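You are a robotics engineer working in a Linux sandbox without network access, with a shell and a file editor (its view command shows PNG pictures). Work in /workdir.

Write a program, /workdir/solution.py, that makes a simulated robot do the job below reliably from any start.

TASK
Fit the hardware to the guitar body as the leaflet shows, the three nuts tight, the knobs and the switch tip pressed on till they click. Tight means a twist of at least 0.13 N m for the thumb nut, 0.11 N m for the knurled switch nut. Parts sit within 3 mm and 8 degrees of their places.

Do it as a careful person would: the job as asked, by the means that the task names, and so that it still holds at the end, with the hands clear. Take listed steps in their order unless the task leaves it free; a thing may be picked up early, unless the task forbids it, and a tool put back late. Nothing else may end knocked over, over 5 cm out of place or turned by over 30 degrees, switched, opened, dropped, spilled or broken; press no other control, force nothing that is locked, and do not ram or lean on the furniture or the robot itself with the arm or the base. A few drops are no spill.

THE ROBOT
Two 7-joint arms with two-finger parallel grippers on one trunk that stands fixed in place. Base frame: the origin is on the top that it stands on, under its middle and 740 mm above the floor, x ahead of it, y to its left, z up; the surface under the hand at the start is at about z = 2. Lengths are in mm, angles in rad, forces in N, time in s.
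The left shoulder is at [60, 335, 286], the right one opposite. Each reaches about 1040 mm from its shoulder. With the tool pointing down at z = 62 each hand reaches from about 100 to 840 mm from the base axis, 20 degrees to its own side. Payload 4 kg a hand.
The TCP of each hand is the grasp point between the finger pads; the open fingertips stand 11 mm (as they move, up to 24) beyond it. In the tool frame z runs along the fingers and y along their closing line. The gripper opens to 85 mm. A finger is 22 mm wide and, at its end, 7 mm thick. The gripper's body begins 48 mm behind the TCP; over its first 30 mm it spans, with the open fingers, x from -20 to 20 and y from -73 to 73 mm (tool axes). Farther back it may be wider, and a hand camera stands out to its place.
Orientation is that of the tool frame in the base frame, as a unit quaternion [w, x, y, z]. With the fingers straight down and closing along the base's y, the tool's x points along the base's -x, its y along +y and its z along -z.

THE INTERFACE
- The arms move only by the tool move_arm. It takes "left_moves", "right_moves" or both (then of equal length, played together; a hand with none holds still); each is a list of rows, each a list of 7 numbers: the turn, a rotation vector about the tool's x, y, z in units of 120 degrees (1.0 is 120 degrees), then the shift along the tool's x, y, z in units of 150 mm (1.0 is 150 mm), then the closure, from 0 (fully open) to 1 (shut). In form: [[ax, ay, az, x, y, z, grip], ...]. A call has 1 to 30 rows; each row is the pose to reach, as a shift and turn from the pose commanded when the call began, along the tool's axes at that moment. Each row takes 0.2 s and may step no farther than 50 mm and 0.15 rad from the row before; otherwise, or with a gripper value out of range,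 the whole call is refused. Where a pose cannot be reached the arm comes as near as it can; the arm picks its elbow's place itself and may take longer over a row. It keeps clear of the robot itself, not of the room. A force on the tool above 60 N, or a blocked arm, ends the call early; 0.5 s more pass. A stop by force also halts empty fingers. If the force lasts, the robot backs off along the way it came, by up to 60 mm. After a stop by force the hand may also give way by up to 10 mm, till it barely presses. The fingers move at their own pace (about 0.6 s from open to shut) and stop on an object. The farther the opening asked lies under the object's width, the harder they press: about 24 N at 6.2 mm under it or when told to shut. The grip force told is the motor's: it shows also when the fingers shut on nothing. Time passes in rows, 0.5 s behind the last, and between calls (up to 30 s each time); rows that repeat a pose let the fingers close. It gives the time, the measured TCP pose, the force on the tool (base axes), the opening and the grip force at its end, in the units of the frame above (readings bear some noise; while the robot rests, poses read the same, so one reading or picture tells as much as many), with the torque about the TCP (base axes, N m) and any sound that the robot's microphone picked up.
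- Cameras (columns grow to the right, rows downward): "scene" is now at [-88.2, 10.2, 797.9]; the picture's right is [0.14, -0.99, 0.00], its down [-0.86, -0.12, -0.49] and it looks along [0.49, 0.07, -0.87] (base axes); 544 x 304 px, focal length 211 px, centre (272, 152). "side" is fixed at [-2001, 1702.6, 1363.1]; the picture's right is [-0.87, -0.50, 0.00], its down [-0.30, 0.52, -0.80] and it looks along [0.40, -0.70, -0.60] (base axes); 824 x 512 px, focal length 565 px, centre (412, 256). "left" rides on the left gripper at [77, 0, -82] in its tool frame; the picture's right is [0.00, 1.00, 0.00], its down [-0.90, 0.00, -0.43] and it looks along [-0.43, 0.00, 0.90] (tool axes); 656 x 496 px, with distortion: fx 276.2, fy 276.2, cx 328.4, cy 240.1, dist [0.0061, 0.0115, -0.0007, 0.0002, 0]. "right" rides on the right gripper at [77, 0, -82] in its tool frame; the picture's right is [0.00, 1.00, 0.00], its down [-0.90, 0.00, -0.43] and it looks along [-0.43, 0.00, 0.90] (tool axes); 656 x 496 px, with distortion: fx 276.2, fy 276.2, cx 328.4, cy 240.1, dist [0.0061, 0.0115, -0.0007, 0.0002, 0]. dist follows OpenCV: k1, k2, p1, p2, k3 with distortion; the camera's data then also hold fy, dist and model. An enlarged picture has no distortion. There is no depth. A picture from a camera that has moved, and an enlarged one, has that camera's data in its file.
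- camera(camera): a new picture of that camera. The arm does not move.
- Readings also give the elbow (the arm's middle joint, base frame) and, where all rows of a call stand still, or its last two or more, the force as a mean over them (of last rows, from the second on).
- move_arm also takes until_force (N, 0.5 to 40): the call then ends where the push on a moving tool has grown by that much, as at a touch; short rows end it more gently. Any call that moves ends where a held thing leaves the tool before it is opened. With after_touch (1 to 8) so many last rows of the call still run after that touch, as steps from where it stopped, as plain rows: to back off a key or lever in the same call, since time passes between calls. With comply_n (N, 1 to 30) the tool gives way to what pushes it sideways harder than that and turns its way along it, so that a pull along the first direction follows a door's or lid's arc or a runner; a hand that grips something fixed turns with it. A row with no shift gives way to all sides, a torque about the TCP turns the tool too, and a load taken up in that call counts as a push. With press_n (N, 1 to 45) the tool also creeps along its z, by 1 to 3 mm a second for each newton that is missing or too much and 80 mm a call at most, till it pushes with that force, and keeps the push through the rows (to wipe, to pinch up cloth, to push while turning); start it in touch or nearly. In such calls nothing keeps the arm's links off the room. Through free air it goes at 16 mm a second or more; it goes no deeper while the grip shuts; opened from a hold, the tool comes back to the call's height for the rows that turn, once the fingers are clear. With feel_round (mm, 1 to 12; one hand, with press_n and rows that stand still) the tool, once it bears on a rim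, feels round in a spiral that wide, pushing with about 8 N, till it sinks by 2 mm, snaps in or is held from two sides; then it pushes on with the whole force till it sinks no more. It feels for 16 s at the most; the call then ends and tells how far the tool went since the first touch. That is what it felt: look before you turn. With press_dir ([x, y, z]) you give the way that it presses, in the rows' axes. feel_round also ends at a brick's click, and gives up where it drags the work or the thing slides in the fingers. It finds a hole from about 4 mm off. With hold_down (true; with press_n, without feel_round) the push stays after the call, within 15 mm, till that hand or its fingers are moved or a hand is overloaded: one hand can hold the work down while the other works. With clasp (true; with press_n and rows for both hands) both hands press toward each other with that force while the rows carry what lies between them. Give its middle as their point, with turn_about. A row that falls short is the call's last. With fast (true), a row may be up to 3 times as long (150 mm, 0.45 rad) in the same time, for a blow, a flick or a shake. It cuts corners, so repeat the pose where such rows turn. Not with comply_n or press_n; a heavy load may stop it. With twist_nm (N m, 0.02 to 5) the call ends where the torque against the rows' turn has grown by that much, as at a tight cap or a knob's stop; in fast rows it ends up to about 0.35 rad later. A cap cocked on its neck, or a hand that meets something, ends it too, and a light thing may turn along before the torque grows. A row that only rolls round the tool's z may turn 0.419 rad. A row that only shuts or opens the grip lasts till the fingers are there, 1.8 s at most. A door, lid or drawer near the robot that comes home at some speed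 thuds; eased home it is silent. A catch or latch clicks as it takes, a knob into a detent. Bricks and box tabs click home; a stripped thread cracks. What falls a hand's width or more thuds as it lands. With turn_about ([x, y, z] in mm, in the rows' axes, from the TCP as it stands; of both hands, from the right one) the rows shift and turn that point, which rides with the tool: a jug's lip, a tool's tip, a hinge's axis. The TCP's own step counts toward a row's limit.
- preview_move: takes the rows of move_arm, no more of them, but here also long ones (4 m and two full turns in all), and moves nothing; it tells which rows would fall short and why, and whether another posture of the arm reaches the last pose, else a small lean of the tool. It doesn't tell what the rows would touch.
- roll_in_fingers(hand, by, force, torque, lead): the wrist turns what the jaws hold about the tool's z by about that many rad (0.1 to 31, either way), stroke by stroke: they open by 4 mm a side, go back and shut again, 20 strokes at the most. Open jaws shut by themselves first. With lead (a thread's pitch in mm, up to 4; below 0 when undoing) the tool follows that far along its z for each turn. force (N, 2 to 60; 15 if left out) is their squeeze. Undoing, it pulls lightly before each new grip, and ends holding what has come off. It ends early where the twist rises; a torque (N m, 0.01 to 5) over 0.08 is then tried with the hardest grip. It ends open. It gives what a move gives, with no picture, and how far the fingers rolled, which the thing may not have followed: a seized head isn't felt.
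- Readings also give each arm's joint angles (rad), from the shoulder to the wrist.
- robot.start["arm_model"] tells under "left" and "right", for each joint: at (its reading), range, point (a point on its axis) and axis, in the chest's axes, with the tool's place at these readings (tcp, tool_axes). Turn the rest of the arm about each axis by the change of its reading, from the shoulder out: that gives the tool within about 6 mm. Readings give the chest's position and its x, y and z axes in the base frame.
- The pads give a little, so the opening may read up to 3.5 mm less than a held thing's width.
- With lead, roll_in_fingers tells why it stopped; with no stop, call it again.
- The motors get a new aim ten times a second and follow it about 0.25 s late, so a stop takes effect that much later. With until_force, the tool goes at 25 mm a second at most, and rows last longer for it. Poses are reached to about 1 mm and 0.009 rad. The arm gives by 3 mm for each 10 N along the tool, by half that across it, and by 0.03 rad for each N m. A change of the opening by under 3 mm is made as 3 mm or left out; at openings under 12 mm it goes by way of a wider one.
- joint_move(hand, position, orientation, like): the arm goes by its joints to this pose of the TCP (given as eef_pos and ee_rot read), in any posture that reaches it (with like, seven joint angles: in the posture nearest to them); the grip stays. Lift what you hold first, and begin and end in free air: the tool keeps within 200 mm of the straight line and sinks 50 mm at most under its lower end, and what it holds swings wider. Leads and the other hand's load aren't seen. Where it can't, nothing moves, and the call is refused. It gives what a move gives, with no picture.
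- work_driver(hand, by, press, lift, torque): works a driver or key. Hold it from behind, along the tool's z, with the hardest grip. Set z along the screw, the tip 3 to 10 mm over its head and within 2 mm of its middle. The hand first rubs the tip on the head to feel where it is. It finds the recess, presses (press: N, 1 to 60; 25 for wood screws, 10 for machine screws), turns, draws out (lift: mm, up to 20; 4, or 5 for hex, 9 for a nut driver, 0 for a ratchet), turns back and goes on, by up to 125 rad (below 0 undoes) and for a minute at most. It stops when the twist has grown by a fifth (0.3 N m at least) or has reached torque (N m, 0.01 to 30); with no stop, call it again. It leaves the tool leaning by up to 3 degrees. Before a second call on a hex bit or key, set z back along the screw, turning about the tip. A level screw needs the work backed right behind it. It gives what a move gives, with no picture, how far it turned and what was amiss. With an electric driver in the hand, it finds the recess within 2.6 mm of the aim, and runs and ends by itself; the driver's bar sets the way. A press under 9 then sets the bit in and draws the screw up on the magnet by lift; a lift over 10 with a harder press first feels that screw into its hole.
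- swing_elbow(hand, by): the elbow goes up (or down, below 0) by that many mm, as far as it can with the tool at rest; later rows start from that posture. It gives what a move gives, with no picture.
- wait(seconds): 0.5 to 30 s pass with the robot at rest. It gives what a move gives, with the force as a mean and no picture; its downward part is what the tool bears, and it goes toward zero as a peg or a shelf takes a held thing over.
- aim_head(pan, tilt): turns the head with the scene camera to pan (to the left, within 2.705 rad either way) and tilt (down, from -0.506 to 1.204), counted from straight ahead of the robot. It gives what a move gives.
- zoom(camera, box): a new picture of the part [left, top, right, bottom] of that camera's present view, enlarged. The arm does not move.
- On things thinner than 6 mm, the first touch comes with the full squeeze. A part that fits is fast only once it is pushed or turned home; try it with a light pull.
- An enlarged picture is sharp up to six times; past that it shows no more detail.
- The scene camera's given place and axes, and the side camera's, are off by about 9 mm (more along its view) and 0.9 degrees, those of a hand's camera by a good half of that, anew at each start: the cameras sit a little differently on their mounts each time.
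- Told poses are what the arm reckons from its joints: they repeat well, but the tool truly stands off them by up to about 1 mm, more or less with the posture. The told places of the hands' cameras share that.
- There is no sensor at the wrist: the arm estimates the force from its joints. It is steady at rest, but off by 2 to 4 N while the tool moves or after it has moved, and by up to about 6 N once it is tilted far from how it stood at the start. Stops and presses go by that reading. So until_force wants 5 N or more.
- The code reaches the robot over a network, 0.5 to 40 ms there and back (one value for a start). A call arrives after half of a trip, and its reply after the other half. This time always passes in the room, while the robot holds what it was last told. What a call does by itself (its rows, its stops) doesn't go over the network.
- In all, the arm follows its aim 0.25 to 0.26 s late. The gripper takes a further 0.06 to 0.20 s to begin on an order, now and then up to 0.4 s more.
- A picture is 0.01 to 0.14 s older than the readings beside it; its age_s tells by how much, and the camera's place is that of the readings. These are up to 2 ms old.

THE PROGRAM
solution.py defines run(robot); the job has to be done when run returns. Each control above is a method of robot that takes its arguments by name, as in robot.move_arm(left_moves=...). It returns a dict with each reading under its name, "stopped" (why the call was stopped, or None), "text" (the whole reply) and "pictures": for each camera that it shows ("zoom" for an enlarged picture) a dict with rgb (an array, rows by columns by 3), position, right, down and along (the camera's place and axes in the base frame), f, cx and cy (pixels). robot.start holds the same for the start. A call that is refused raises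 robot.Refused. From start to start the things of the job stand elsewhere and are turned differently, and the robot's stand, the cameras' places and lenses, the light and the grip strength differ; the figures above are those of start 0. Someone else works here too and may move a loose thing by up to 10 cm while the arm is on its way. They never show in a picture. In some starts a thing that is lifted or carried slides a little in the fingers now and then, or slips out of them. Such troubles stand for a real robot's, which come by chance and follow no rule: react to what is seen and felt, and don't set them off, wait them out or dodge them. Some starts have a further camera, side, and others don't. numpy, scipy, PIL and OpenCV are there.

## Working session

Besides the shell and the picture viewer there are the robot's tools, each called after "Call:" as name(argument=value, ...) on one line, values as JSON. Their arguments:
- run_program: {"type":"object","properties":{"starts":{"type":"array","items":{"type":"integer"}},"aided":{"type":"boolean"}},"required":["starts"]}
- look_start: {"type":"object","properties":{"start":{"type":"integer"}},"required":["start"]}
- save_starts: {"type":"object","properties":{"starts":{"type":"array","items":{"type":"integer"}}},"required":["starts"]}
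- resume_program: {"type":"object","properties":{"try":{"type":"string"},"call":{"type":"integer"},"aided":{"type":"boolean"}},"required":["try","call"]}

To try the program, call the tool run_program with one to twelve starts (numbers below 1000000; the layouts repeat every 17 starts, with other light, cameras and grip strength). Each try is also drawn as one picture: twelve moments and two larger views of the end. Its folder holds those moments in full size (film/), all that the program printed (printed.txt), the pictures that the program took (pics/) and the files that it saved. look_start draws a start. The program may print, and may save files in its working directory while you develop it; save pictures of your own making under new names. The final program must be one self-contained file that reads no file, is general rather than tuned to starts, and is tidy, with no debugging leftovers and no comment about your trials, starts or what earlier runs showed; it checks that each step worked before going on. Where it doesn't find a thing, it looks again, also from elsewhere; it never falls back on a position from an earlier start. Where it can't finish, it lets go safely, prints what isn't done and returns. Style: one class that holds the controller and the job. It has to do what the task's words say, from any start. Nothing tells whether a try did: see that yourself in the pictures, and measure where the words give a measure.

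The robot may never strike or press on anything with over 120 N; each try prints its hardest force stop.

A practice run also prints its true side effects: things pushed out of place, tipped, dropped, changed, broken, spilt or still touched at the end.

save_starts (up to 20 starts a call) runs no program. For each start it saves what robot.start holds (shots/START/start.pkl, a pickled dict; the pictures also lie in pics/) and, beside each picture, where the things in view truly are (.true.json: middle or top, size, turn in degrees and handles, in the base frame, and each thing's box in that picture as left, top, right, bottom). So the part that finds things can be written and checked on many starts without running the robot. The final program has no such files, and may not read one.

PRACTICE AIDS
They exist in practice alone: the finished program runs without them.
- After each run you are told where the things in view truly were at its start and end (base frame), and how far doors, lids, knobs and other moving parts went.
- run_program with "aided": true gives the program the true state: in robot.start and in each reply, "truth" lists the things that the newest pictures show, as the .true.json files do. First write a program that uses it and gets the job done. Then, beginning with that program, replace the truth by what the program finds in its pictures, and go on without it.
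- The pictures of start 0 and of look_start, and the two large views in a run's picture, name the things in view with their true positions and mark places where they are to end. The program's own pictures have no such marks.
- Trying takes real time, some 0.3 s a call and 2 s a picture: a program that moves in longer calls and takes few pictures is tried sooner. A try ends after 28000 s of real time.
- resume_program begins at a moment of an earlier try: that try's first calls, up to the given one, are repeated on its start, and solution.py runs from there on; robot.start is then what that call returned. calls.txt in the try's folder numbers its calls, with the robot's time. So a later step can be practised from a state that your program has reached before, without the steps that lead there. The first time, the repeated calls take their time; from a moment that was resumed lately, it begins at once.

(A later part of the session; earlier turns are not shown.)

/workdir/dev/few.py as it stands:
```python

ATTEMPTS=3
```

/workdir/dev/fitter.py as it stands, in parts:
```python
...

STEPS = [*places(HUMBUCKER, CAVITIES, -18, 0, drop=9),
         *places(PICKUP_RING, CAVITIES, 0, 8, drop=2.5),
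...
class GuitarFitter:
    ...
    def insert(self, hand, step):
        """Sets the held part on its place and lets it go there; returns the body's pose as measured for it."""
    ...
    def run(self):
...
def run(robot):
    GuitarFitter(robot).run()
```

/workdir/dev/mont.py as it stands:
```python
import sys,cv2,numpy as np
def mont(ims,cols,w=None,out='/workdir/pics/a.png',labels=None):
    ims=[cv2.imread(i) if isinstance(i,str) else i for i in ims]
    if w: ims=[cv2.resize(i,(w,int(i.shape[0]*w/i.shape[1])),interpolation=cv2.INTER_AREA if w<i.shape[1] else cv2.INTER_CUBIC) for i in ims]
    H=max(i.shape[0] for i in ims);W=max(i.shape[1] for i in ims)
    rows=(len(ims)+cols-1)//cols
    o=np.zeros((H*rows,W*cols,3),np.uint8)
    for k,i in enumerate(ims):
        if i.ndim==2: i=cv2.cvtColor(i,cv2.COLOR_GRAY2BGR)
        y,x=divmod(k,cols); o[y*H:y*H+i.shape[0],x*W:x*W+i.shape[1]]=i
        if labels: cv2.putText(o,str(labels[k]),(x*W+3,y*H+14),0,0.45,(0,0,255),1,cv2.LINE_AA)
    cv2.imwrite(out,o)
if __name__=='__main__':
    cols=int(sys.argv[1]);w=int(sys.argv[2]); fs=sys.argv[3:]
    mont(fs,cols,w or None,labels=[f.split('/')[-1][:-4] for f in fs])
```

View /workdir/runs/011_start0/film.png

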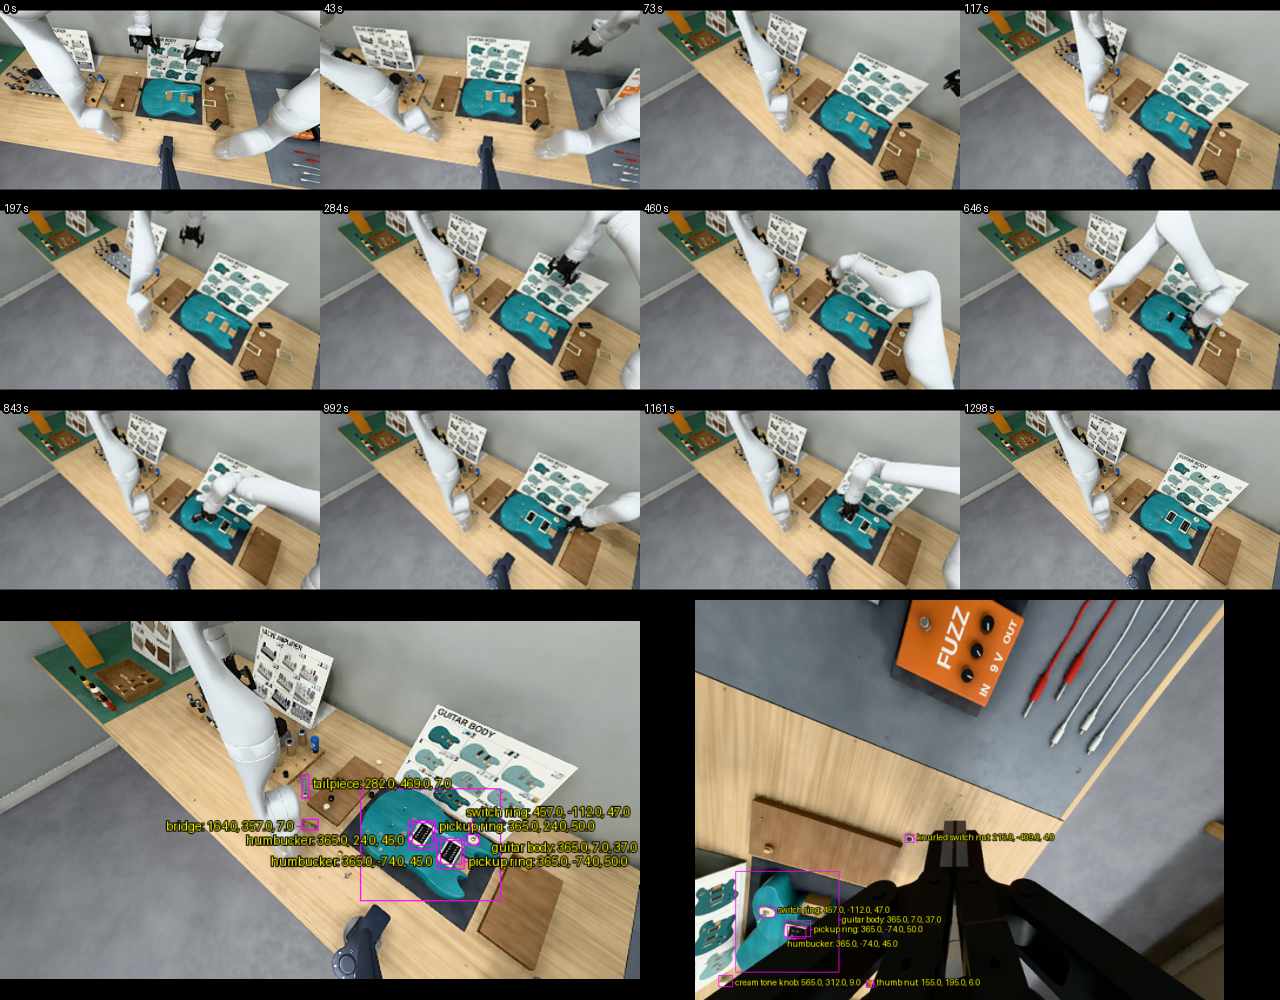

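```bash
cd /workdir/dev; cat > build.sh <<'E'
#!/bin/bash
# usage: build.sh [extra dev files]
cd /workdir/dev; cat src/*.py > fitter.py; cat fitter.py "$@" > ../solution.py; mkdir -p /tmp/b; cd /tmp/b; cp /workdir/solution.py .; python3 -c "import solution"
E
sed -i 's/places(HUMBUCKER, CAVITIES, -18, 0, drop=9)/places(HUMBUCKER, CAVITIES, -14, 0, drop=6)/' src/26_parts.py
echo '
ATTEMPTS=6' > few.py; ./build.sh logged.py few.py; ls ../runs/011_start0/pics | wc -l
```

```text
402
```

Call:
run_program(starts=[0,7], aided=true)

```text
start 0: the program ran to its end; ended at 1126 s after 449 calls; force stops 0; side effects: none; picture: runs/012_start0/film.png
truly, at the start (base frame, mm): guitar body middle [365.0, 7.0, 37.0], turned -90.0 degrees; humbucker middle [565.0, -281.0, 13.0], turned 40.0 degrees; pickup ring middle [361.0, -260.0, 22.0], turned -179.0 degrees; humbucker middle [208.0, -295.0, 26.0], turned 55.0 degrees; pickup ring middle [446.0, -422.0, 15.0], turned 22.0 degrees; bridge post middle [362.0, 259.0, 20.0], turned -51.0 degrees; bridge middle [164.0, 357.0, 7.0], turned -163.0 degrees; tailpiece middle [282.0, 469.0, 7.0], turned 136.0 degrees; switch ring middle [483.0, -279.0, 27.0], turned -90.0 degrees; thumb nut middle [155.0, 195.0, 6.0], turned -21.0 degrees; black volume knob middle [293.0, 346.0, 27.0], turned -16.0 degrees; cream tone knob middle [565.0, 312.0, 9.0], turned 156.0 degrees; thumb nut middle [182.0, 128.0, 6.0], turned -76.0 degrees; black volume knob middle [413.0, 245.0, 10.0], turned 122.0 degrees; cream tone knob middle [253.0, 335.0, 27.0], turned 21.0 degrees; knurled switch nut middle [216.0, -409.0, 4.0], turned -21.0 degrees
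truly, at the end (base frame, mm): guitar body middle [365.0, 7.0, 37.0], turned -90.0 degrees; humbucker middle [365.0, 24.0, 45.0], turned -90.0 degrees; pickup ring middle [365.0, -108.0, 61.0], turned 90.0 degrees; bridge post middle [113.0, 160.0, 16.0], turned -146.0 degrees; humbucker middle [365.0, -73.0, 51.0], turned 90.0 degrees; pickup ring middle [365.0, 24.0, 50.0], turned 90.0 degrees; bridge post middle [362.0, 259.0, 20.0], turned -51.0 degrees; bridge middle [164.0, 357.0, 7.0], turned -163.0 degrees; tailpiece middle [282.0, 469.0, 7.0], turned 136.0 degrees; switch ring middle [483.0, -279.0, 27.0], turned -90.0 degrees; thumb nut middle [155.0, 195.0, 6.0], turned -21.0 degrees; black volume knob middle [293.0, 346.0, 27.0], turned -16.0 degrees; cream tone knob middle [565.0, 312.0, 9.0], turned 156.0 degrees; thumb nut middle [182.0, 128.0, 6.0], turned -76.0 degrees; black volume knob middle [413.0, 245.0, 10.0], turned 122.0 degrees; cream tone knob middle [253.0, 335.0, 27.0], turned 21.0 degrees
the bench: the arm fell short of its goal
the bench: the arm fell short of its goal
the bench: the arm fell short of its goal
humbucker: the arm fell short of its goal
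humbucker: the arm fell short of its goal
pickup ring: it slipped out of the fingers
pickup ring: it slipped out of the fingers
pickup ring: the arm fell short of its goal
pickup ring: there is no room for the fingers
pickup ring: there is no room for the fingers
pickup ring: there is no room for the fingers
Not fitted: pickup ring, switch ring, bridge post, bridge post, tailpiece, bridge, knurled switch nut, thumb nut, thumb nut, switch tip, cream tone knob, cream tone knob, black volume knob, black volume knob

start 7: the program ran to its end; ended at 1088 s after 413 calls; force stops 0; side effects: none; picture: runs/012_start7/film.png
truly, at the start (base frame, mm): guitar body middle [365.0, 7.0, 37.0], turned -90.0 degrees; humbucker middle [562.0, -300.0, 13.0], turned 158.0 degrees; pickup ring middle [549.0, -433.0, 4.0], turned -92.0 degrees; humbucker middle [178.0, -265.0, 13.0], turned 135.0 degrees; pickup ring middle [312.0, -418.0, 4.0], turned 98.0 degrees; bridge post middle [301.0, 471.0, 16.0], turned 22.0 degrees; bridge middle [339.0, 337.0, 25.0], turned -82.0 degrees; tailpiece middle [460.0, 416.0, 7.0], turned 90.0 degrees; switch ring middle [483.0, -279.0, 27.0], turned -90.0 degrees; black volume knob middle [573.0, 295.0, 9.0], turned -42.0 degrees; cream tone knob middle [262.0, 343.0, 27.0], turned -75.0 degrees; thumb nut middle [528.0, 369.0, 24.0], turned -160.0 degrees; black volume knob middle [167.0, 117.0, 9.0], turned 72.0 degrees; cream tone knob middle [154.0, 354.0, 9.0], turned 148.0 degrees; knurled switch nut middle [428.0, -394.0, 9.0], turned -178.0 degrees; switch tip middle [510.0, -215.0, 8.0], turned 40.0 degrees
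truly, at the end (base frame, mm): guitar body middle [365.0, 6.0, 37.0], turned -90.0 degrees; humbucker middle [365.0, -74.0, 45.0], turned -90.0 degrees; pickup ring middle [365.0, 24.0, 50.0], turned -90.0 degrees; bridge post middle [157.0, 241.0, 16.0], turned 123.0 degrees; humbucker middle [365.0, 24.0, 45.0], turned 90.0 degrees; pickup ring middle [312.0, -418.0, 4.0], turned 98.0 degrees; bridge post middle [301.0, 471.0, 16.0], turned 22.0 degrees; bridge middle [339.0, 337.0, 25.0], turned -82.0 degrees; tailpiece middle [460.0, 416.0, 7.0], turned 90.0 degrees; switch ring middle [483.0, -279.0, 27.0], turned -90.0 degrees; black volume knob middle [573.0, 295.0, 9.0], turned -42.0 degrees; cream tone knob middle [262.0, 343.0, 27.0], turned -75.0 degrees; thumb nut middle [528.0, 369.0, 24.0], turned -160.0 degrees; black volume knob middle [167.0, 117.0, 9.0], turned 72.0 degrees; cream tone knob middle [154.0, 354.0, 9.0], turned 148.0 degrees; knurled switch nut middle [428.0, -394.0, 9.0], turned -178.0 degrees
the bench: the arm fell short of its goal
the bench: the arm fell short of its goal
the bench: the arm fell short of its goal
pickup ring: there is no room for the fingers
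pickup ring: there is no room for the fingers
pickup ring: there is no room for the fingers
pickup ring: there is no room for the fingers
pickup ring: there is no room for the fingers
pickup ring: there is no room for the fingers
Not fitted: pickup ring, switch ring, bridge post, bridge post, tailpiece, bridge, knurled switch nut, thumb nut, thumb nut, switch tip, cream tone knob, cream tone knob, black volume knob, black volume knob
```

```bash
cd /workdir/runs; grep -n -B2 -A1 "FLY" 012_start0/log.txt | cut -c1-420 | head -60; tail -1 012_start0/log.txt
```

```text
80-    #107 joint_move right [right [254.409 -27.07 360.] [0. 0.878 0.479 -0.] [-1. 0.15 0 1.5 0 1.5 0]] -> t305.8 [254.4, -27.2, 359.8] F[0.1, 0.1, -2.2] M[-0.05, 0.11, -0.02] w84.8 STOP=None {}
81-       TEXT 
82:   FLY the arm fell short of its goal <[184.99 335.72 105.12] z[ 0.04  0.14 -0.99] yaw39.70> strain 0.0758516511992848
83-   !! the arm fell short of its goal
--
99-  #134 joint_move right [right [317.711 -581.264 360.] [-0. 0.926 -0.377 -0.] [0.773 0.15 0 1.5 0 1.5 0]] -> t370.2 [317.1, -581.3, 360.0] F[-0.5, -0.7, 0.0] M[0.12, 0.01, 0.09] w84.8 STOP=None {}
100-     TEXT 
101: FLY the arm fell short of its goal <[ 206.96 -658.6   330.  ] z[-0.  0. -1.] yaw-65.89> strain 1.1102230246251598e-17
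102- !! the arm fell short of its goal
--
135-    #179 joint_move left [left [254.409 27.07 360.] [-0. 0.878 -0.479 -0.] [1. 0.15 0 1.5 0 1.5 0]] -> t479.4 [254.0, 27.5, 359.8] F[1.2, -1.2, -0.2] M[0.15, 0.11, 0.06] w85.1 STOP=None {}
136-       TEXT 
137:   FLY the arm fell short of its goal <[ 176.07 -282.83  108.39] z[-0.29 -0.07 -0.96] yaw-79.88> strain 0.13118682609918358
138-   !! the arm fell short of its goal
--
278-   #299 joint_move right [right [415.383 -273.151 360.] [0. 0.997 0.079 -0.] [-0.159 0.15 0 1.5 0 1.5 0]] -> t789.6 [415.2, -273.4, 359.4] F[1.1, 0.3, -0.8] M[-0.1, 0.26, 0.05] w84.8 STOP=None {}
279-      TEXT 
280:  FLY the arm fell short of its goal <[ 564.47 -281.1    90.62] z[ 0.01  0.01 -1.  ] yaw-50.42> strain 0.09697995737180717
281-  !! the arm fell short of its goal
--
326-   #329 joint_move left [left [254.409 27.07 360.] [-0. 0.878 -0.479 -0.] [1. 0.15 0 1.5 0 1.5 0]] -> t862.4 [254.3, 27.4, 360.2] F[0.4, 0.0, 1.1] M[-0.13, -0.06, -0.11] w85.1 STOP=None {}
327-      TEXT 
328:  FLY the arm fell short of its goal <[ 191.91 -282.34   94.81] z[ 0.24 -0.16 -0.96] yaw51.96> strain 0.9262189579917776
329-  !! the arm fell short of its goal
--
419-  #387 move_arm right [] -> t983.9 [345.9, -60.3, 110.8] F[0.8, -0.2, -0.6] M[-0.06, 0.28, 0.05] w0.0 STOP=stopped in row 3 (right hand): the held thing left the tool; the commanded pose is now the measured one {'stopped in row 3 (right hand)': 'the held thing left the tool; the commanded pose is now the measured one'}
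420-     TEXT right joints allow a turn about the tool's z of: [3.491, -4.887] | stopped in row 3 (right hand): the held thing left the tool; the commanded pose is now the measured one
421:  FLY it slipped out of the fingers <[365.15 -73.85  98.35] z[-0.  0. -1.] yaw0.04> strain 0.0697294209681647
422-  !! it slipped out of the fingers
--
467-   #415 joint_move right [right [357.256 -127.073 360.] [0. 0.956 0.295 -0.] [-0.599 0.15 0 1.5 0 1.5 0]] -> t1039.1 [356.9, -127.1, 360.2] F[0.8, 0.0, -0.8] M[-0.06, 0.35, -0.09] w85.1 STOP=None {}
468-      TEXT 
469:  FLY the arm fell short of its goal <[383.13 -83.52 255.62] z[-0.07 -0.01 -1.  ] yaw-0.25> strain 0.0630176112206585
470-  !! the arm fell short of its goal
END cpu 162.560380908 calls 449 pics 163
```

```bash
cd /workdir/runs; sed -n '/^attempt/,$p' 012_start0/log.txt | grep -v "pic v" | cut -c1-300 | head -120
```

```text
attempt [step0] #293 cpu140
 plan [step0] #293 cpu140
  = {part={kind=humbucker pose=<[ 565.27 -280.52   -0.91] z[-0.01 -0.01  1.  ] yaw39.58> merit=290.497 share=0.846} hand=right width=38 pose=<[ 564.92 -280.73   36.62] z[ 0.01  0.01 -1.  ] yaw-50.42> gap=6. direct=True cost=1.999}
 pick [{part={kind=humbucker pose=<[ 565.27 -280.52   -0.91] z[-0.01 -0.01  1.  ] yaw39.58> merit=290.497 share=0.846} hand=right width=38 pose=<[ 564.92 -280.73   36.62] z[ 0.01  0.01 -1.  ] yaw-50.42> gap=6. direct=True cost=1.999}] #293 cpu141
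  stuck at <[ 558.48 -248.37  280.  ] z[ 0.01  0.01 -1.  ] yaw-36.62> [0.789, 1.159, 2.002, 1.339, 1.902, -2.051, -3.06] 0.08, 0.13, 0.02]|right_grip_width: 84.8|right_grasp_force: 0.0|right_joint angles: [0.789, 1.159, 2.002, 1.339, 1.902, -2.051, -3.06]|right_elbow: [343.8, -64.8, 449.0]|chest pos
  unwind [right] #297 cpu141
   #299 joint_move right [right [415.383 -273.151 360.] [0. 0.997 0.079 -0.] [-0.159 0.15 0 1.5 0 1.5 0]] -> t789.6 [415.2, -273.4, 359.4] F[1.1, 0.3, -0.8] M[-0.1, 0.26, 0.05] w84.8 STOP=None {}
      TEXT 
  FLY the arm fell short of its goal <[ 564.47 -281.1    90.62] z[ 0.01  0.01 -1.  ] yaw-50.42> strain 0.09697995737180717
  !! the arm fell short of its goal
 !! the arm fell short of its goal
attempt [step0] #300 cpu141
 plan [step0] #300 cpu141
  = {part={kind=humbucker pose=<[ 565.27 -280.52   -0.91] z[-0.01 -0.01  1.  ] yaw39.58> merit=290.497 share=0.846} hand=right width=38 pose=<[ 564.92 -280.73   36.62] z[ 0.01  0.01 -1.  ] yaw129.58> gap=6. direct=True cost=2.307}
 pick [{part={kind=humbucker pose=<[ 565.27 -280.52   -0.91] z[-0.01 -0.01  1.  ] yaw39.58> merit=290.497 share=0.846} hand=right width=38 pose=<[ 564.92 -280.73   36.62] z[ 0.01  0.01 -1.  ] yaw129.58> gap=6. direct=True cost=2.307}] #300 cpu141
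  refit [v120] moved [ 0.19 -0.44 -0.32] rot [-0.59  0.22 -0.01] share 0.91
  #304 move_arm right [8.] -> t801.2 [565.7, -280.9, 37.4] F[0.5, -0.6, 2.3] M[0.09, 0.24, 0.07] w49.9 STOP=None {}
   width 38.1 inhand <[-0.    0.   37.54] z[ 0.  0. -1.] yaw90.00>
 insert [right step0] #306 cpu142
  seat_of [right step0 <[365.05  24.36  45.08] z[ 0. -0.  1.] yaw-89.92>] = [<[365.05  24.36  68.62] z[-0.  0. -1.] yaw0.08> 0.503]
  locate_place [right step0] #308 cpu142
   support body_edges.< 165/184=0.90
   = <[365.03  24.42  44.85] z[ 0. -0.  1.] yaw-89.92>
  seat_of [right step0 <[365.03  24.42  44.85] z[ 0. -0.  1.] yaw-89.92>] = [<[365.03  24.41  68.39] z[-0.  0. -1.] yaw0.08> 0.503]
  check_grip [right] #313 cpu142
   refit [v123] moved [-0.2   0.02  0.15] rot [-0.07 -0.51  0.08] share 0.79
   refit [v123] moved [-0.28  0.02  0.09] rot [-0.07 -0.51  0.08] share 0.79
   refit [v123] moved [-1.72 -0.42  0.9 ] rot [ 0.63 -2.58  0.61] share 0.52
    inhand <[-0.2   0.02 37.69] z[ 0.01 -0.   -1.  ] yaw90.08> TRUE [366.0, 25.0, 79.0] yaw-90.0 T0 z[66.0, 93.0] est [365.55  24.93  78.19]
  seat_of [right step0 <[365.03  24.42  44.85] z[ 0. -0.  1.] yaw-89.92>] = [<[364.89  24.39  68.54] z[ 0.01  0.   -1.  ] yaw0.17> 0.483]
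  #316 move_arm right [8.] -> t825.2 [364.6, 23.9, 69.9] F[-1.6, 0.2, 0.0] M[-0.01, 0.19, 0.04] w38.1 STOP=None {}
  = <[365.03  24.42  44.85] z[ 0. -0.  1.] yaw-89.92>
 inspect [right step0 <[365.03  24.42  44.85] z[ 0. -0.  1.] yaw-89.92>] #318 cpu142
  refit [v124 v125] moved [ 0.03 -0.34  0.27] rot [ 0.22 -0.23 -0.01] share 0.80
  refit [v124 v125] moved [ 0.03 -0.36 -2.73] rot [ 0.18 -0.23 -0.  ] share 0.80
  refit [v124 v125] moved [ 0.05 -0.33 -5.72] rot [ 0.24 -0.25  0.01] share 0.80
  refit [v124 v125] moved [ 1.39 -0.97 -2.87] rot [-1.42 -1.48  0.09] share 0.36
  refit [v124 v125] moved [-0.51 -0.15 -1.78] rot [ 0.58  1.25 -0.32] share 0.32
  refit [v124 v125] moved [-1.55  0.33 -1.92] rot [ 0.84  3.43 -1.06] share 0.27
  = True
   inspected [0.802 [0.36 0.03 0.27] 0.005] TRUE [365.0, 24.0, 45.0] yaw-90.0 T0 z[32.0, 58.0] home [365.03  24.42  43.85]
 = True
attempt [step1] #322 cpu143
 plan [step1] #322 cpu143
  = {part={kind=humbucker pose=<[ 212.73 -295.17   13.53] z[-0.34  0.02  0.94] yaw-125.13> merit=199.506 share=0.737} hand=left width=70 pose=<[ 204.01 -291.96   43.07] z[ 0.24 -0.16 -0.96] yaw51.96> gap=6. direct=True cost=4.41}
 pick [{part={kind=humbucker pose=<[ 212.73 -295.17   13.53] z[-0.34  0.02  0.94] yaw-125.13> merit=199.506 share=0.737} hand=left width=70 pose=<[ 204.01 -291.96   43.07] z[ 0.24 -0.16 -0.96] yaw51.96> gap=6. direct=True cost=4.41}] #322 cpu143
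  stuck at <[ 191.24 -283.26  193.45] z[ 0.23 -0.15 -0.96] yaw51.68> [1.852, 0.798, 0.782, 1.25, -0.393, 1.059, -2.044] 11, 0.09, 0.08]|right_grip_width: 85.1|right_grasp_force: 0.1|right_joint angles: [-0.627, 0.131, 0.611, 1.669, -0.079, 1.368, 0.099]|right_elbow: [104.0, -370.2, 703.0]|chest posi
  unwind [left] #327 cpu143
   #329 joint_move left [left [254.409 27.07 360.] [-0. 0.878 -0.479 -0.] [1. 0.15 0 1.5 0 1.5 0]] -> t862.4 [254.3, 27.4, 360.2] F[0.4, 0.0, 1.1] M[-0.13, -0.06, -0.11] w85.1 STOP=None {}
      TEXT 
  FLY the arm fell short of its goal <[ 191.91 -282.34   94.81] z[ 0.24 -0.16 -0.96] yaw51.96> strain 0.9262189579917776
  !! the arm fell short of its goal
 !! the arm fell short of its goal
attempt [step1] #330 cpu143
 plan [step1] #330 cpu143
  = {part={kind=humbucker pose=<[ 212.73 -295.17   13.53] z[-0.34  0.02  0.94] yaw-125.13> merit=199.506 share=0.737} hand=left width=70 pose=<[ 204.01 -291.96   43.07] z[ 0.24 -0.16 -0.96] yaw51.96> gap=6. direct=True cost=4.891}
 pick [{part={kind=humbucker pose=<[ 212.73 -295.17   13.53] z[-0.34  0.02  0.94] yaw-125.13> merit=199.506 share=0.737} hand=left width=70 pose=<[ 204.01 -291.96   43.07] z[ 0.24 -0.16 -0.96] yaw51.96> gap=6. direct=True cost=4.891}] #330 cpu143
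  refit [v126] moved [-0.21 -1.31 -0.67] rot [-0.22  0.8  -0.27] share 0.82
  #334 move_arm left [8.] -> t874.0 [204.8, -293.4, 43.3] F[1.1, -0.1, 1.9] M[-0.09, 0.29, 0.11] w82.4 STOP=None {}
   width 70.1 inhand <[ 2.05  0.   30.9 ] z[-0.17 -0.   -0.98] yaw-180.00>
 insert [left step1] #336 cpu144
  seat_of [left step1 <[365.05  24.36  45.08] z[ 0. -0.  1.] yaw-89.92>] = [<[365.19 -76.99  61.86] z[-0.    0.17 -0.98] yaw-89.92> 2.46]
  locate_place [left step1] #337 cpu144
   support body_edges.< 168/176=0.95
   = <[365.14  23.82  45.13] z[ 0. -0.  1.] yaw-90.01>
  seat_of [left step1 <[365.14  23.82  45.13] z[ 0. -0.  1.] yaw-90.01>] = [<[365.11 -77.53  61.9 ] z[ 0.    0.17 -0.98] yaw-90.01> 2.46]
  check_grip [left] #342 cpu144
   refit [v129] moved [-0.82  0.03  0.82] rot [-0.01 -0.36  0.01] share 0.31
   refit [v129] moved [0.13 0.07 0.07] rot [-0.27  2.44 -0.16] share 0.48
   refit [v129] moved [-0.82 -0.05  1.4 ] rot [-0.17  1.78 -0.11] share 0.57
    inhand <[15.26 -0.05 33.44] z[-0.74 -0.   -0.67] yaw179.70> TRUE [364.0, -73.0, 70.0] yaw-90.0 T1 z[57.0, 84.0] est [364.08 -78.47  70.  ]
  seat_of [left step1 <[365.14  23.82  45.13] z[ 0. -0.  1.] yaw-90.01>] = [<[365.24 -59.67  64.88] z[-0.   -0.74 -0.67] yaw89.82> 4.596]
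  #346 move_arm left [8.] -> t904.6 [365.8, -60.4, 71.6] F[-1.5, -0.5, 3.0] M[-0.11, 0.35, 0.26] w70.1 STOP=None {}
  = <[365.14  23.82  45.13] z[ 0. -0.  1.] yaw-90.01>
 inspect [left step1 <[365.14  23.82  45.13] z[ 0. -0.  1.] yaw-90.01>] #348 cpu144
  refit [v130 v131] moved [-0.25 -2.39  3.49] rot [-2.11  0.68 -0.06] share 0.37
  refit [v130 v131] moved [ 0.1  -2.01  2.17] rot [-2.19  0.23  0.1 ] share 0.38
  refit [v130 v131] moved [ 0.38 -1.78  0.13] rot [-2.23 -1.11  0.35] share 0.37
  refit [v130 v131] moved [ 0.46 -1.02  0.33] rot [-2.91 -1.37 -0.04] share 0.33
  refit [v130 v131] moved [-0.3  -0.36  0.25] rot [-2.62  0.97 -0.11] share 0.36
  refit [v130 v131] moved [ 0.13  0.04 -1.23] rot [-2.76  0.08 -0.04] share 0.36
  = True
   inspected [0.382 [2.01 0.1  5.17] 0.038] TRUE [365.0, -80.0, 53.0] yaw90.0 T29 z[32.0, 73.0] home [365.11 -74.18  44.12]
 = True
attempt [step2] #352 cpu145
 plan [step2] #352 cpu145
  = {part={kind=pickup ring pose=<[ 446.46 -420.44    9.46] z[-0.   -0.21  0.98] yaw22.44> merit=367.743 share=0.873} hand=right width=47 pose=<[ 446.45 -424.75   29.99] z[ 0.    0.21 -0.98] yaw-66.67> gap=6. direct=True cost=1.197}
 pick [{part={kind=pickup ring pose=<[ 446.46 -420.44    9.46] z[-0.   -0.21  0.98] yaw22.44> merit=367.743 share=0.873} hand=right width=47 pose=<[ 446.45 -424.75   29.99] z[ 0.    0.21 -0.98] yaw-66.67> gap=6. direct=True cost=1.197}] #352 cpu145
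  refit [v132] moved [ 0.15  0.09 -0.07] rot [ 0.37 -0.15  0.01] share 0.89
  #358 move_arm right [8.] -> t933.5 [445.3, -424.4, 31.1] F[-0.1, -1.3, 0.6] M[0.1, 0.02, 0.11] w59.2 STOP=None {}
   width 47.2 inhand <[-0.    0.   20.98] z[ 0. -0. -1.] yaw-90.00>
 insert [right step2] #360 cpu145
  seat_of [right step2 <[365.05  24.36  45.08] z[ 0. -0.  1.] yaw-89.92>] = [<[365.05  24.36  66.06] z[-0.  0. -1.] yaw0.08> 1.804]
  locate_place [right step2] #361 cpu145
   support body_edges.< 406/507=0.80
   = <[365.16  23.99  44.96] z[ 0. -0.  1.] yaw-89.91>
  seat_of [right step2 <[365.16  23.99  44.96] z[ 0. -0.  1.] yaw-89.91>] = [<[365.16  23.99  65.93] z[-0.  0. -1.] yaw0.09> 1.804]
  check_grip [right] #366 cpu145
   refit [v135] moved [-0.18  0.09  0.11] rot [-1.17 -0.22  0.28] share 0.85
   refit [v135] moved [-0.26  0.09  0.05] rot [-1.17 -0.22  0.28] share 0.85
   refit [v135] moved [ 0.3   0.1  -1.56] rot [-1.19  4.19  0.18] share 0.65
    inhand <[-0.18  0.09 21.09] z[ 0.   -0.02 -1.  ] yaw-89.72> TRUE [365.0, 24.0, 78.0] yaw90.0 T1 z[74.0, 83.0] est [365.16  24.57  77.33]
  seat_of [right step2 <[365.16  23.99  44.96] z[ 0. -0.  1.] yaw-89.91>] = [<[365.26  23.64  66.05] z[ 0.    0.02 -1.  ] yaw0.37> 2.416]
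  #369 move_arm right [8.] -> t954.0 [365.0, 23.7, 68.3] F[-0.5, -0.6, 0.7] M[0.18, 0.17, -0.02] w47.2 STOP=None {}
  = <[365.16  23.99  44.96] z[ 0. -0.  1.] yaw-89.91>
 inspect [right step2 <[365.16  23.99  44.96] z[ 0. -0.  1.] yaw-89.91>] #371 cpu146
  refit [v136 v137] moved [-0.3   0.35 -0.25] rot [-0.36 -0.22 -0.15] share 0.75
  refit [v136 v137] moved [-0.29  0.35 -3.25] rot [-0.38 -0.23 -0.15] share 0.74
  refit [v136 v137] moved [-0.19  0.48 -2.06] rot [ 3.4  -6.08  0.24] share 0.39
  refit [v136 v137] moved [-0.37  0.27 -0.89] rot [-0.96  0.1  -0.02] share 0.50
  = True
   inspected [0.745 [-0.35 -0.29 -0.25] 0.007] TRUE [365.0, 24.0, 50.0] yaw90.0 T0 z[46.0, 54.0] home [365.16  23.99  48.96]
 = True
attempt [step3] #375 cpu146
 plan [step3] #375 cpu146
  = {part={kind=pickup ring pose=<[ 361.07 -259.55   16.97] z[-0.  0.  1.] yaw0.64> merit=372.331 share=0.904} hand=right width=47 pose=<[ 361.05 -259.52   40.95] z[ 0. -0. -1.] yaw90.64> gap=6. direct=True cost=1.685}
 pick [{part={kind=pickup ring pose=<[ 361.07 -259.55   16.97] z[-0.  0.  1.] yaw0.64> merit=372.331 share=0.904} hand=right width=47 pose=<[ 361.05 -259.52   40.95] z[ 0. -0. -1.] yaw90.64> gap=6. direct=True cost=1.685}] #375 cpu146
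  refit [v138] moved [0.01 0.01 0.06] rot [ 0.17 -0.06 -0.05] share 0.93
  #379 move_arm right [8.] -> t970.1 [360.9, -259.7, 41.3] F[-0.1, -0.3, 0.5] M[0.02, 0.04, 0.21] w59.2 STOP=None {}
   width 46.7 inhand <[ 0.    0.   23.98] z[-0. -0. -1.] yaw90.00>
```

```bash
cd /workdir/runs; grep -h -E "pic v|stuck" 012_start0/log.txt | sed 's/aimerr \[[^]]*\]//; s/^ *//' | cut -c1-130 | awk 'NR<=75' ; grep -h "stuck" 012_start*/log.txt | cut -c1-150;  grep -h "FLY" 012_start7/log.txt
```

```text
pic v0 left at [538. 426. 329.] tilt29  q[-0.2  0.1 -0.   1.8  0.   0.7 -0. ]
pic v1 left at [538. 426. 329.] tilt29  q[-0.2  0.1 -0.   1.8  0.   0.7 -0. ]
pic v2 left at [538. 426. 329.] tilt29  q[-0.2  0.1 -0.   1.8  0.   0.7 -0. ]
pic v3 left at [538. 426. 329.] tilt29  q[-0.2  0.1 -0.   1.8  0.   0.7 -0. ]
pic v4 right at [ 538. -427.  330.] tilt29  q[ 0.   0.1  0.3  1.8 -0.1  0.7  0.1]
pic v5 right at [ 538. -427.  330.] tilt29  q[ 0.   0.1  0.3  1.8 -0.1  0.7  0.1]
pic v6 right at [ 538. -427.  330.] tilt29  q[ 0.   0.1  0.3  1.8 -0.1  0.7  0.1]
pic v7 right at [ 538. -427.  329.] tilt29  q[ 0.   0.1  0.3  1.8 -0.1  0.7  0.1]
pic v8 right at [ 335. -377.  296.] tilt26  q[-0.1  0.3  0.3  1.7 -0.2  1.6  0.4]
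pic v9 right at [ 514. -426.  431.] tilt24  q[-0.1  0.2  0.4  1.4 -0.4  1.4  0.2]
pic v10 right at [ 426. -257.  435.] tilt24  q[ 0.4 -0.1 -0.1  1.6  0.4  1.4 -0.2]
pic v11 right at [ 211. -110.  368.] tilt17  q[ 0.8  0.  -0.4  1.7  0.2  1.6  2.2]
pic v12 right at [330.  -5. 441.] tilt9  q[ 0.7  0.2 -0.2  1.3 -0.   1.6  1.6]
pic v13 right at [433. -69. 435.] tilt17  q[ 0.4  0.4  0.   1.  -0.3  1.8  0.9]
pic v14 left at [602. 288. 329.] tilt0  q[ 0.2  0.6  0.3  1.  -0.1  1.6 -1.7]
pic v15 left at [338. 260. 304.] tilt25  q[-0.5 -0.  -0.2  2.  -0.4  1.3  2.8]
pic v16 left at [198. 467. 327.] tilt31  q[-0.6  0.1  0.2  1.8 -0.   1.8 -0.5]
pic v17 left at [388. 367. 343.] tilt17  q[-0.5  0.1 -0.1  1.7 -0.3  1.4  1.8]
pic v18 left at [452. 482. 418.] tilt20  q[-0.6  0.1 -0.1  1.4 -0.3  1.5  1. ]
pic v19 left at [376. 684. 277.] tilt20  q[-0.3  0.6  0.7  1.2 -0.1  1.6 -2.2]
pic v20 left at [424. 154. 142.] tilt8  q[-0.1  0.7 -0.8  1.7  0.5  1.1  1.8]
pic v21 left at [429.  47. 126.] tilt8  q[ 0.2  0.8 -0.8  1.5  0.5  1.2  1.7]
pic v22 left at [426.   4. 141.] tilt8  q[ 0.3  0.8 -0.8  1.4  0.5  1.3  1.6]
pic v23 left at [ 430. -104.  126.] tilt8  q[ 0.6  1.  -0.7  1.1  0.5  1.4  1.6]
pic v24 right at [ 508. -210.  103.] tilt9  q[ 0.6  0.6  0.4  1.9 -0.3  0.6 -0.3]
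pic v25 right at [ 502. -318.   97.] tilt9  q[ 0.3  0.5  0.3  2.  -0.3  0.5 -0. ]
pic v26 right at [ 177. -210.   99.] tilt31  q[ 1.3  0.6  0.7  2.3 -0.3  1.  -1.7]
pic v27 right at [ 198. -279.  109.] tilt26  q[ 0.9  0.5  0.9  2.4 -0.4  0.9 -1.5]
pic v28 right at [ 439. -322.   99.] tilt24  q[ 0.6  0.8  0.8  1.7 -0.3  1.2 -1.5]
pic v29 right at [ 417. -400.  121.] tilt17  q[ 0.2  0.7  0.7  1.8 -0.4  1.2 -0.8]
pic v30 right at [ 317. -167.   96.] tilt24  q[ 1.2  0.7  0.7  1.9 -0.3  1.1 -1.7]
pic v31 right at [ 312. -248.  114.] tilt9  q[ 0.8  0.4  0.6  2.2 -0.3  0.8 -1. ]
pic v32 left at [228. 450. 133.] tilt17  q[-0.6  0.3 -0.1  2.3  0.   0.9 -0.5]
pic v33 left at [268. 372. 102.] tilt19  q[ 0.1  0.4  0.1  2.3  0.2  0.8 -1.9]
pic v34 left at [178. 338. 109.] tilt35  q[-0.1  0.5  0.1  2.3 -0.1  0.9 -1.8]
pic v35 left at [197. 252.  87.] tilt31  q[ 0.4  0.5  0.   2.3 -0.1  0.9 -2.4]
pic v36 right at [ 449. -193.  117.] tilt9  q[ 0.8  0.5  0.6  2.1 -0.4  0.6 -0.7]
pic v37 right at [ 421. -293.  115.] tilt0  q[ 0.5  0.4  0.6  2.1 -0.4  0.7 -0.4]
stuck at <[181.98 334.26 105.41] z[ 0.04  0.14 -0.99] yaw39.81> [1.48, 0.941, 0.201, 1.033, -0.176, 1.033, -0.593]  [0.24, 0.16, -
pic v38 right at [ 251. -571.  329.] tilt9  q[-1.4 -0.1 -0.4  1.9 -0.1  1.2  2.1]
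pic v39 right at [ 523. -588.  322.] tilt9  q[-0.9  0.5 -0.6  1.3  0.3  1.3  1.4]
pic v40 right at [ 468. -347.  330.] tilt0  q[-0.5  0.3 -0.7  1.5  0.2  1.4  0.9]
pic v41 right at [ 272. -386.  320.] tilt9  q[-0.9 -0.3 -0.3  2.1 -0.2  1.3  2. ]
pic v42 right at [ 271. -186.  320.] tilt8  q[-0.8 -0.5 -0.9  2.  -0.4  1.4  1.4]
pic v43 right at [ 558. -185.  320.] tilt8  q[-2.3 -0.6 -1.9  1.3 -0.6  1.5  1.6]
pic v44 right at [569.  -7. 310.] tilt9  q[-2.2 -0.8 -2.   1.  -0.8  1.6  1.3]
pic v45 right at [204.  45. 330.] tilt0  q[-1.1 -0.5 -1.8  1.5 -0.5  1.5  0.8]
pic v46 right at [233. 291. 306.] tilt17  q[-1.4 -0.8 -1.9  1.  -0.9  1.5  0.3]
pic v47 right at [464. 269. 302.] tilt26  q[-1.8 -0.9 -2.   0.9 -1.   1.3  0.5]
stuck at <[ 361.55 -626.94  351.82] z[ 0.05 -0.06 -1.  ] yaw-43.56> [-3.058, -0.593, -1.55, 1.456, -0.644, 1.609, 0.675] , 0.26, -
pic v48 right at [ 220. -498.  319.] tilt0  q[-0.  -0.3  0.6  2.   0.1  1.4 -0.5]
pic v49 right at [ 505. -496.  317.] tilt0  q[ 0.   0.4  0.6  1.3 -0.2  1.5 -0.5]
pic v50 right at [ 450. -347.  316.] tilt9  q[ 0.4  0.3  0.6  1.5 -0.1  1.5 -0.8]
pic v51 right at [ 209. -328.  323.] tilt17  q[ 0.6 -0.2  0.4  2.   0.1  1.6 -1.3]
pic v52 right at [ 207. -126.  322.] tilt19  q[ 0.8  0.   0.1  1.8 -0.2  1.5 -2. ]
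pic v53 right at [504. -99. 318.] tilt0  q[ 0.6  0.5  0.2  1.2 -0.1  1.5 -1.4]
pic v54 right at [475.  74. 317.] tilt9  q[ 0.8  0.6  0.   1.1 -0.   1.4 -1.1]
pic v55 right at [208.  63. 316.] tilt9  q[ 1.1  0.2 -0.1  1.7  0.   1.2 -1.6]
pic v56 right at [148. 194. 312.] tilt0  q[ 1.3  0.6 -0.2  1.1  0.1  1.5 -1.5]
pic v57 right at [410. 161. 288.] tilt9  q[ 0.9  0.6 -0.1  1.1  0.1  1.3 -1. ]
pic v58 left at [482. 362. 304.] tilt9  q[-0.1  0.2 -0.   1.7  0.1  1.1 -0.7]
pic v59 left at [263. 394. 298.] tilt9  q[-0.2 -0.3 -0.   2.1  0.1  1.2 -0.6]
pic v60 left at [302. 105. 135.] tilt0  q[ 0.4  0.4 -0.4  2.1  0.2  0.7 -1.7]
pic v61 left at [315.  15. 140.] tilt0  q[ 0.5  0.5 -0.5  1.9  0.3  0.8 -1.5]
pic v62 left at [281. -35. 140.] tilt0  q[ 0.7  0.5 -0.5  1.8  0.3  0.9 -1.7]
pic v63 left at [289. -97. 144.] tilt9  q[ 0.7  0.8 -0.7  1.4  0.4  1.2 -1.1]
pic v64 left at [ 516. -241.   99.] tilt17  q[ 0.7  1.1 -0.6  1.   0.6  0.9 -0.9]
pic v65 left at [ 506. -276.   89.] tilt17  q[ 0.7  1.1 -0.7  0.8  0.7  1.  -0.2]
pic v66 left at [ 158. -199.   94.] tilt17  q[ 1.   0.7 -0.6  1.8  0.8  0.6 -1.1]
stuck at <[ 176.01 -283.84  252.07] z[-0.29 -0.07 -0.95] yaw-79.62> [0.958, 0.983, -0.941, 0.764, 0.443, 1.569, -0.171] 22, 0.22, 
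pic v67 right at [ 114. -540.  303.] tilt0  q[-0.7 -0.3  0.5  2.1  0.1  1.3 -0. ]
pic v68 right at [ 405. -591.  279.] tilt9  q[-0.5  0.2  0.3  1.7 -0.1  1.1 -0.3]
pic v69 right at [ 452. -365.  294.] tilt17  q[-0.1  0.   0.1  1.9 -0.1  0.9 -0.8]
pic v70 right at [ 152. -369.  324.] tilt19  q[-0.2 -0.3  0.3  2.1 -0.   1.6 -0.6]
pic v71 right at [ 120. -151.  304.] tilt0  q[ 0.  -0.4 -0.7  2.1 -0.3  1.4 -1.7]
   stuck at <[181.98 334.26 105.41] z[ 0.04  0.14 -0.99] yaw39.81> [1.48, 0.941, 0.201, 1.033, -0.176, 1.033, -0.593]  [0.24, 0.16, -0.11]|right_grip_
 stuck at <[ 361.55 -626.94  351.82] z[ 0.05 -0.06 -1.  ] yaw-43.56> [-3.058, -0.593, -1.55, 1.456, -0.644, 1.609, 0.675] , 0.26, -0.07]|right_grip_wi
   stuck at <[ 176.01 -283.84  252.07] z[-0.29 -0.07 -0.95] yaw-79.62> [0.958, 0.983, -0.941, 0.764, 0.443, 1.569, -0.171] 22, 0.22, -0.03]|right_grip
  stuck at <[ 558.48 -248.37  280.  ] z[ 0.01  0.01 -1.  ] yaw-36.62> [0.789, 1.159, 2.002, 1.339, 1.902, -2.051, -3.06] 0.08, 0.13, 0.02]|right_grip_
  stuck at <[ 191.24 -283.26  193.45] z[ 0.23 -0.15 -0.96] yaw51.68> [1.852, 0.798, 0.782, 1.25, -0.393, 1.059, -2.044] 11, 0.09, 0.08]|right_grip_wid
  stuck at <[383.26 -98.42 264.76] z[-0.06 -0.01 -1.  ] yaw-1.62> [0.724, 0.291, 0.169, 1.653, -0.08, 1.26, -0.562] .02, 0.17, -0.03]|right_grip_width
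   stuck at <[206.17 657.13 333.47] z[-0.    0.01 -1.  ] yaw66.08> [-0.04, 0.265, 1.417, 1.679, -0.262, 1.419, 0.337] .05, -0.14, 0.24]|right_grip_wid
   stuck at <[200.75 342.22 277.42] z[ 0.02  0.15 -0.99] yaw99.87> [1.244, 0.929, -0.464, 0.553, 0.38, 1.553, 0.257]  [-0.04, -0.06, 0.0]|right_grip_w
   stuck at <[209.2  657.88 333.6 ] z[ 0.01  0.01 -1.  ] yaw65.60> [-2.133, 0.372, -1.36, 1.623, 0.37, 1.436, -0.405] 01, -0.08, -0.02]|right_grip_wid
   FLY the arm fell short of its goal <[207.06 658.5  330.  ] z[-0. -0. -1.] yaw65.89> strain 2.2204460492503197e-17
   FLY the arm fell short of its goal <[200.29 342.37  97.82] z[ 0.02  0.15 -0.99] yaw100.19> strain 0.09302753708605707
   FLY the arm fell short of its goal <[207.06 658.5  330.  ] z[-0. -0. -1.] yaw65.89> strain 2.2204460492503197e-17
```

```bash
cd /workdir/runs; cat > ../dev/pv.py <<'E'
import sys,glob
sys.path.insert(0,'/workdir/dev')
from mont import mont
def files(run): return sorted(glob.glob(f'/workdir/runs/{run}/pics/*zoom.png'),key=lambda f:int(f.split('/')[-1].split('_')[0]))
if __name__=='__main__':
    cols,w=int(sys.argv[1]),int(sys.argv[2]); ims=[];lab=[]
    for a in sys.argv[3:]:
        if 'start' in a: run=a; F=files(run)
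        else: ims.append(F[int(a)]); lab.append(run[9:]+' v'+a)
    mont(ims,cols,w,labels=lab)
E
python3 ../dev/pv.py 4 400 012_start0 120 121 123 124 129 130 135 136; grep -E "^ *(examine|= \{kind|find_pose)" 012_start7/log.txt | tail -32 | cut -c1-230
```

```text
   find_pose [[v118 v119] black volume knob [574.   294.    14.75] [0 17.5] 14] = {kind=black volume knob pose=<[573.3  295.45  -0.23] z[-0. -0.  1.] yaw-0.00> merit=51.768 share=0.647}
   = {kind=black volume knob pose=<[573.3  295.45  -0.23] z[-0. -0.  1.] yaw-0.00> merit=51.768 share=0.647}
  examine [[168. 116.   0.] black volume knob] #306 cpu170
   find_pose [[v120 v121] black volume knob [168.   116.    14.75] [0 17.5] 14] = {kind=black volume knob pose=<[167.27 117.5   -0.38] z[-0.    0.02  1.  ] yaw-0.00> merit=53.034 share=0.652}
   = {kind=black volume knob pose=<[167.27 117.5   -0.38] z[-0.    0.02  1.  ] yaw0.00> merit=53.034 share=0.652}
  examine [[160. 242.   0.] bridge post] #310 cpu171
   find_pose [[v122 v123] bridge post [160.   242.    14.75] [0 17.5] 14] = {kind=bridge post pose=<[157.2  242.13  -0.1 ] z[ 0.02 -0.01  1.  ] yaw59.87> merit=42.564 share=0.668}
   = {kind=bridge post pose=<[157.2  242.13  -0.1 ] z[ 0.02 -0.01  1.  ] yaw0.01> merit=42.564 share=0.668}
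  examine [[302. 472.   0.] bridge post] #314 cpu172
   find_pose [[v124 v125] bridge post [302.   472.    14.75] [0 17.5] 14] = {kind=bridge post pose=<[300.61 471.02  -0.2 ] z[0.   0.01 1.  ] yaw0.00> merit=37.672 share=0.633}
   find_pose [[v124 v125] switch ring [302.   472.    14.75] [0 17.5 25.5] 14] = {kind=switch ring pose=<[304.95 476.05  10.83] z[ 0.65 -0.33  0.68] yaw63.42> merit=-6.917 share=0.264}
   find_pose [[v124 v125] cream tone knob [302.   472.    14.75] [0 17.5] 14] = {kind=cream tone knob pose=<[305.43 470.74   3.36] z[-0.25  0.15  0.96] yaw-120.03> merit=3.992 share=0.326}
   find_pose [[v124 v125] knurled switch nut [302.   472.    14.75] [0 17.5] 14] = {kind=knurled switch nut pose=<[297.56 470.64  27.37] z[ 0.69  0.17 -0.7 ] yaw104.96> merit=-2.508 share=0.284}
   = {kind=bridge post pose=<[300.61 471.02  -0.2 ] z[0.   0.01 1.  ] yaw-0.00> merit=37.672 share=0.633}
  examine [[ 426. -398.    0.] knurled switch nut] #320 cpu175
   find_pose [[v126 v127] knurled switch nut [ 426.   -398.     14.75] [0 17.5] 14] = {kind=knurled switch nut pose=<[ 427.75 -389.7     7.24] z[ 0.03 -1.    0.  ] yaw1.88> merit=35.759 share=0.641}
   find_pose [[v126 v127] switch ring [ 426.   -398.     14.75] [0 17.5 25.5] 14] = {kind=switch ring pose=<[ 430.99 -387.48   16.95] z[ 0.01 -0.96 -0.29] yaw0.60> merit=-0.851 share=0.294}
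   find_pose [[v126 v127] cream tone knob [ 426.   -398.     14.75] [0 17.5] 14] = {kind=cream tone knob pose=<[ 429.7  -388.18    9.12] z[-0.03 -1.    0.08] yaw-1.46> merit=7.531 share=0.36}
   find_pose [[v126 v127] bridge post [ 426.   -398.     14.75] [0 17.5] 14] = {kind=bridge post pose=<[ 428.94 -390.89   30.  ] z[ 0.01 -0.2  -0.98] yaw0.11> merit=0.142 share=0.301}
   find_pose [[v126 v127 v128] knurled switch nut [ 427.88 -393.7     7.26] [-2.102] 6] = {kind=knurled switch nut pose=<[ 427.74 -389.79    7.61] z[ 0.03 -1.    0.01] yaw1.55> merit=22.774 share=0.492}
   = {kind=knurled switch nut pose=<[ 427.74 -389.79    7.61] z[ 0.03 -1.    0.01] yaw1.54> merit=22.774 share=0.492}
  examine [[526. 370.   0.] thumb nut] #327 cpu178
   find_pose [[v129 v130] thumb nut [526.   370.    14.75] [0 17.5] 14] = {kind=thumb nut pose=<[527.74 369.32  18.31] z[0.01 0.   1.  ] yaw-0.01> merit=48.312 share=0.607}
   find_pose [[v129 v130] switch tip [526.   370.    14.75] [0 17.5] 14] = {kind=switch tip pose=<[522.   372.21  29.56] z[ 0.79 -0.33 -0.51] yaw67.78> merit=12.338 share=0.419}
   = {kind=thumb nut pose=<[527.74 369.32  18.31] z[0.01 0.   1.  ] yaw-0.00> merit=48.312 share=0.607}
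  examine [[192. 432.   0.] thumb nut] #332 cpu181
   find_pose [[v131 v132] thumb nut [192.   432.    14.75] [0 17.5] 14] = {kind=thumb nut pose=<[191.78 432.81   0.24] z[-0.01 -0.01  1.  ] yaw0.00> merit=59.65 share=0.683}
   = {kind=thumb nut pose=<[191.78 432.81   0.24] z[-0.01 -0.01  1.  ] yaw-0.00> merit=59.65 share=0.683}
  examine [[ 510. -218.    0.] switch tip] #336 cpu182
   find_pose [[v133 v134] switch tip [ 510.   -218.     14.75] [0 17.5] 14] = {kind=switch tip pose=<[ 514.18 -221.4     6.24] z[-0.54  0.84  0.07] yaw-147.40> merit=44.383 share=0.815}
   find_pose [[v133 v134 v135] switch tip [ 509.61 -214.26    6.85] [1.382] 6] = {kind=switch tip pose=<[ 514.24 -221.35    6.5 ] z[-0.54  0.84  0.07] yaw-147.17> merit=45.73 share=0.811}
   = {kind=switch tip pose=<[ 514.24 -221.35    6.5 ] z[-0.54  0.84  0.07] yaw30.31> merit=45.73 share=0.811}
```

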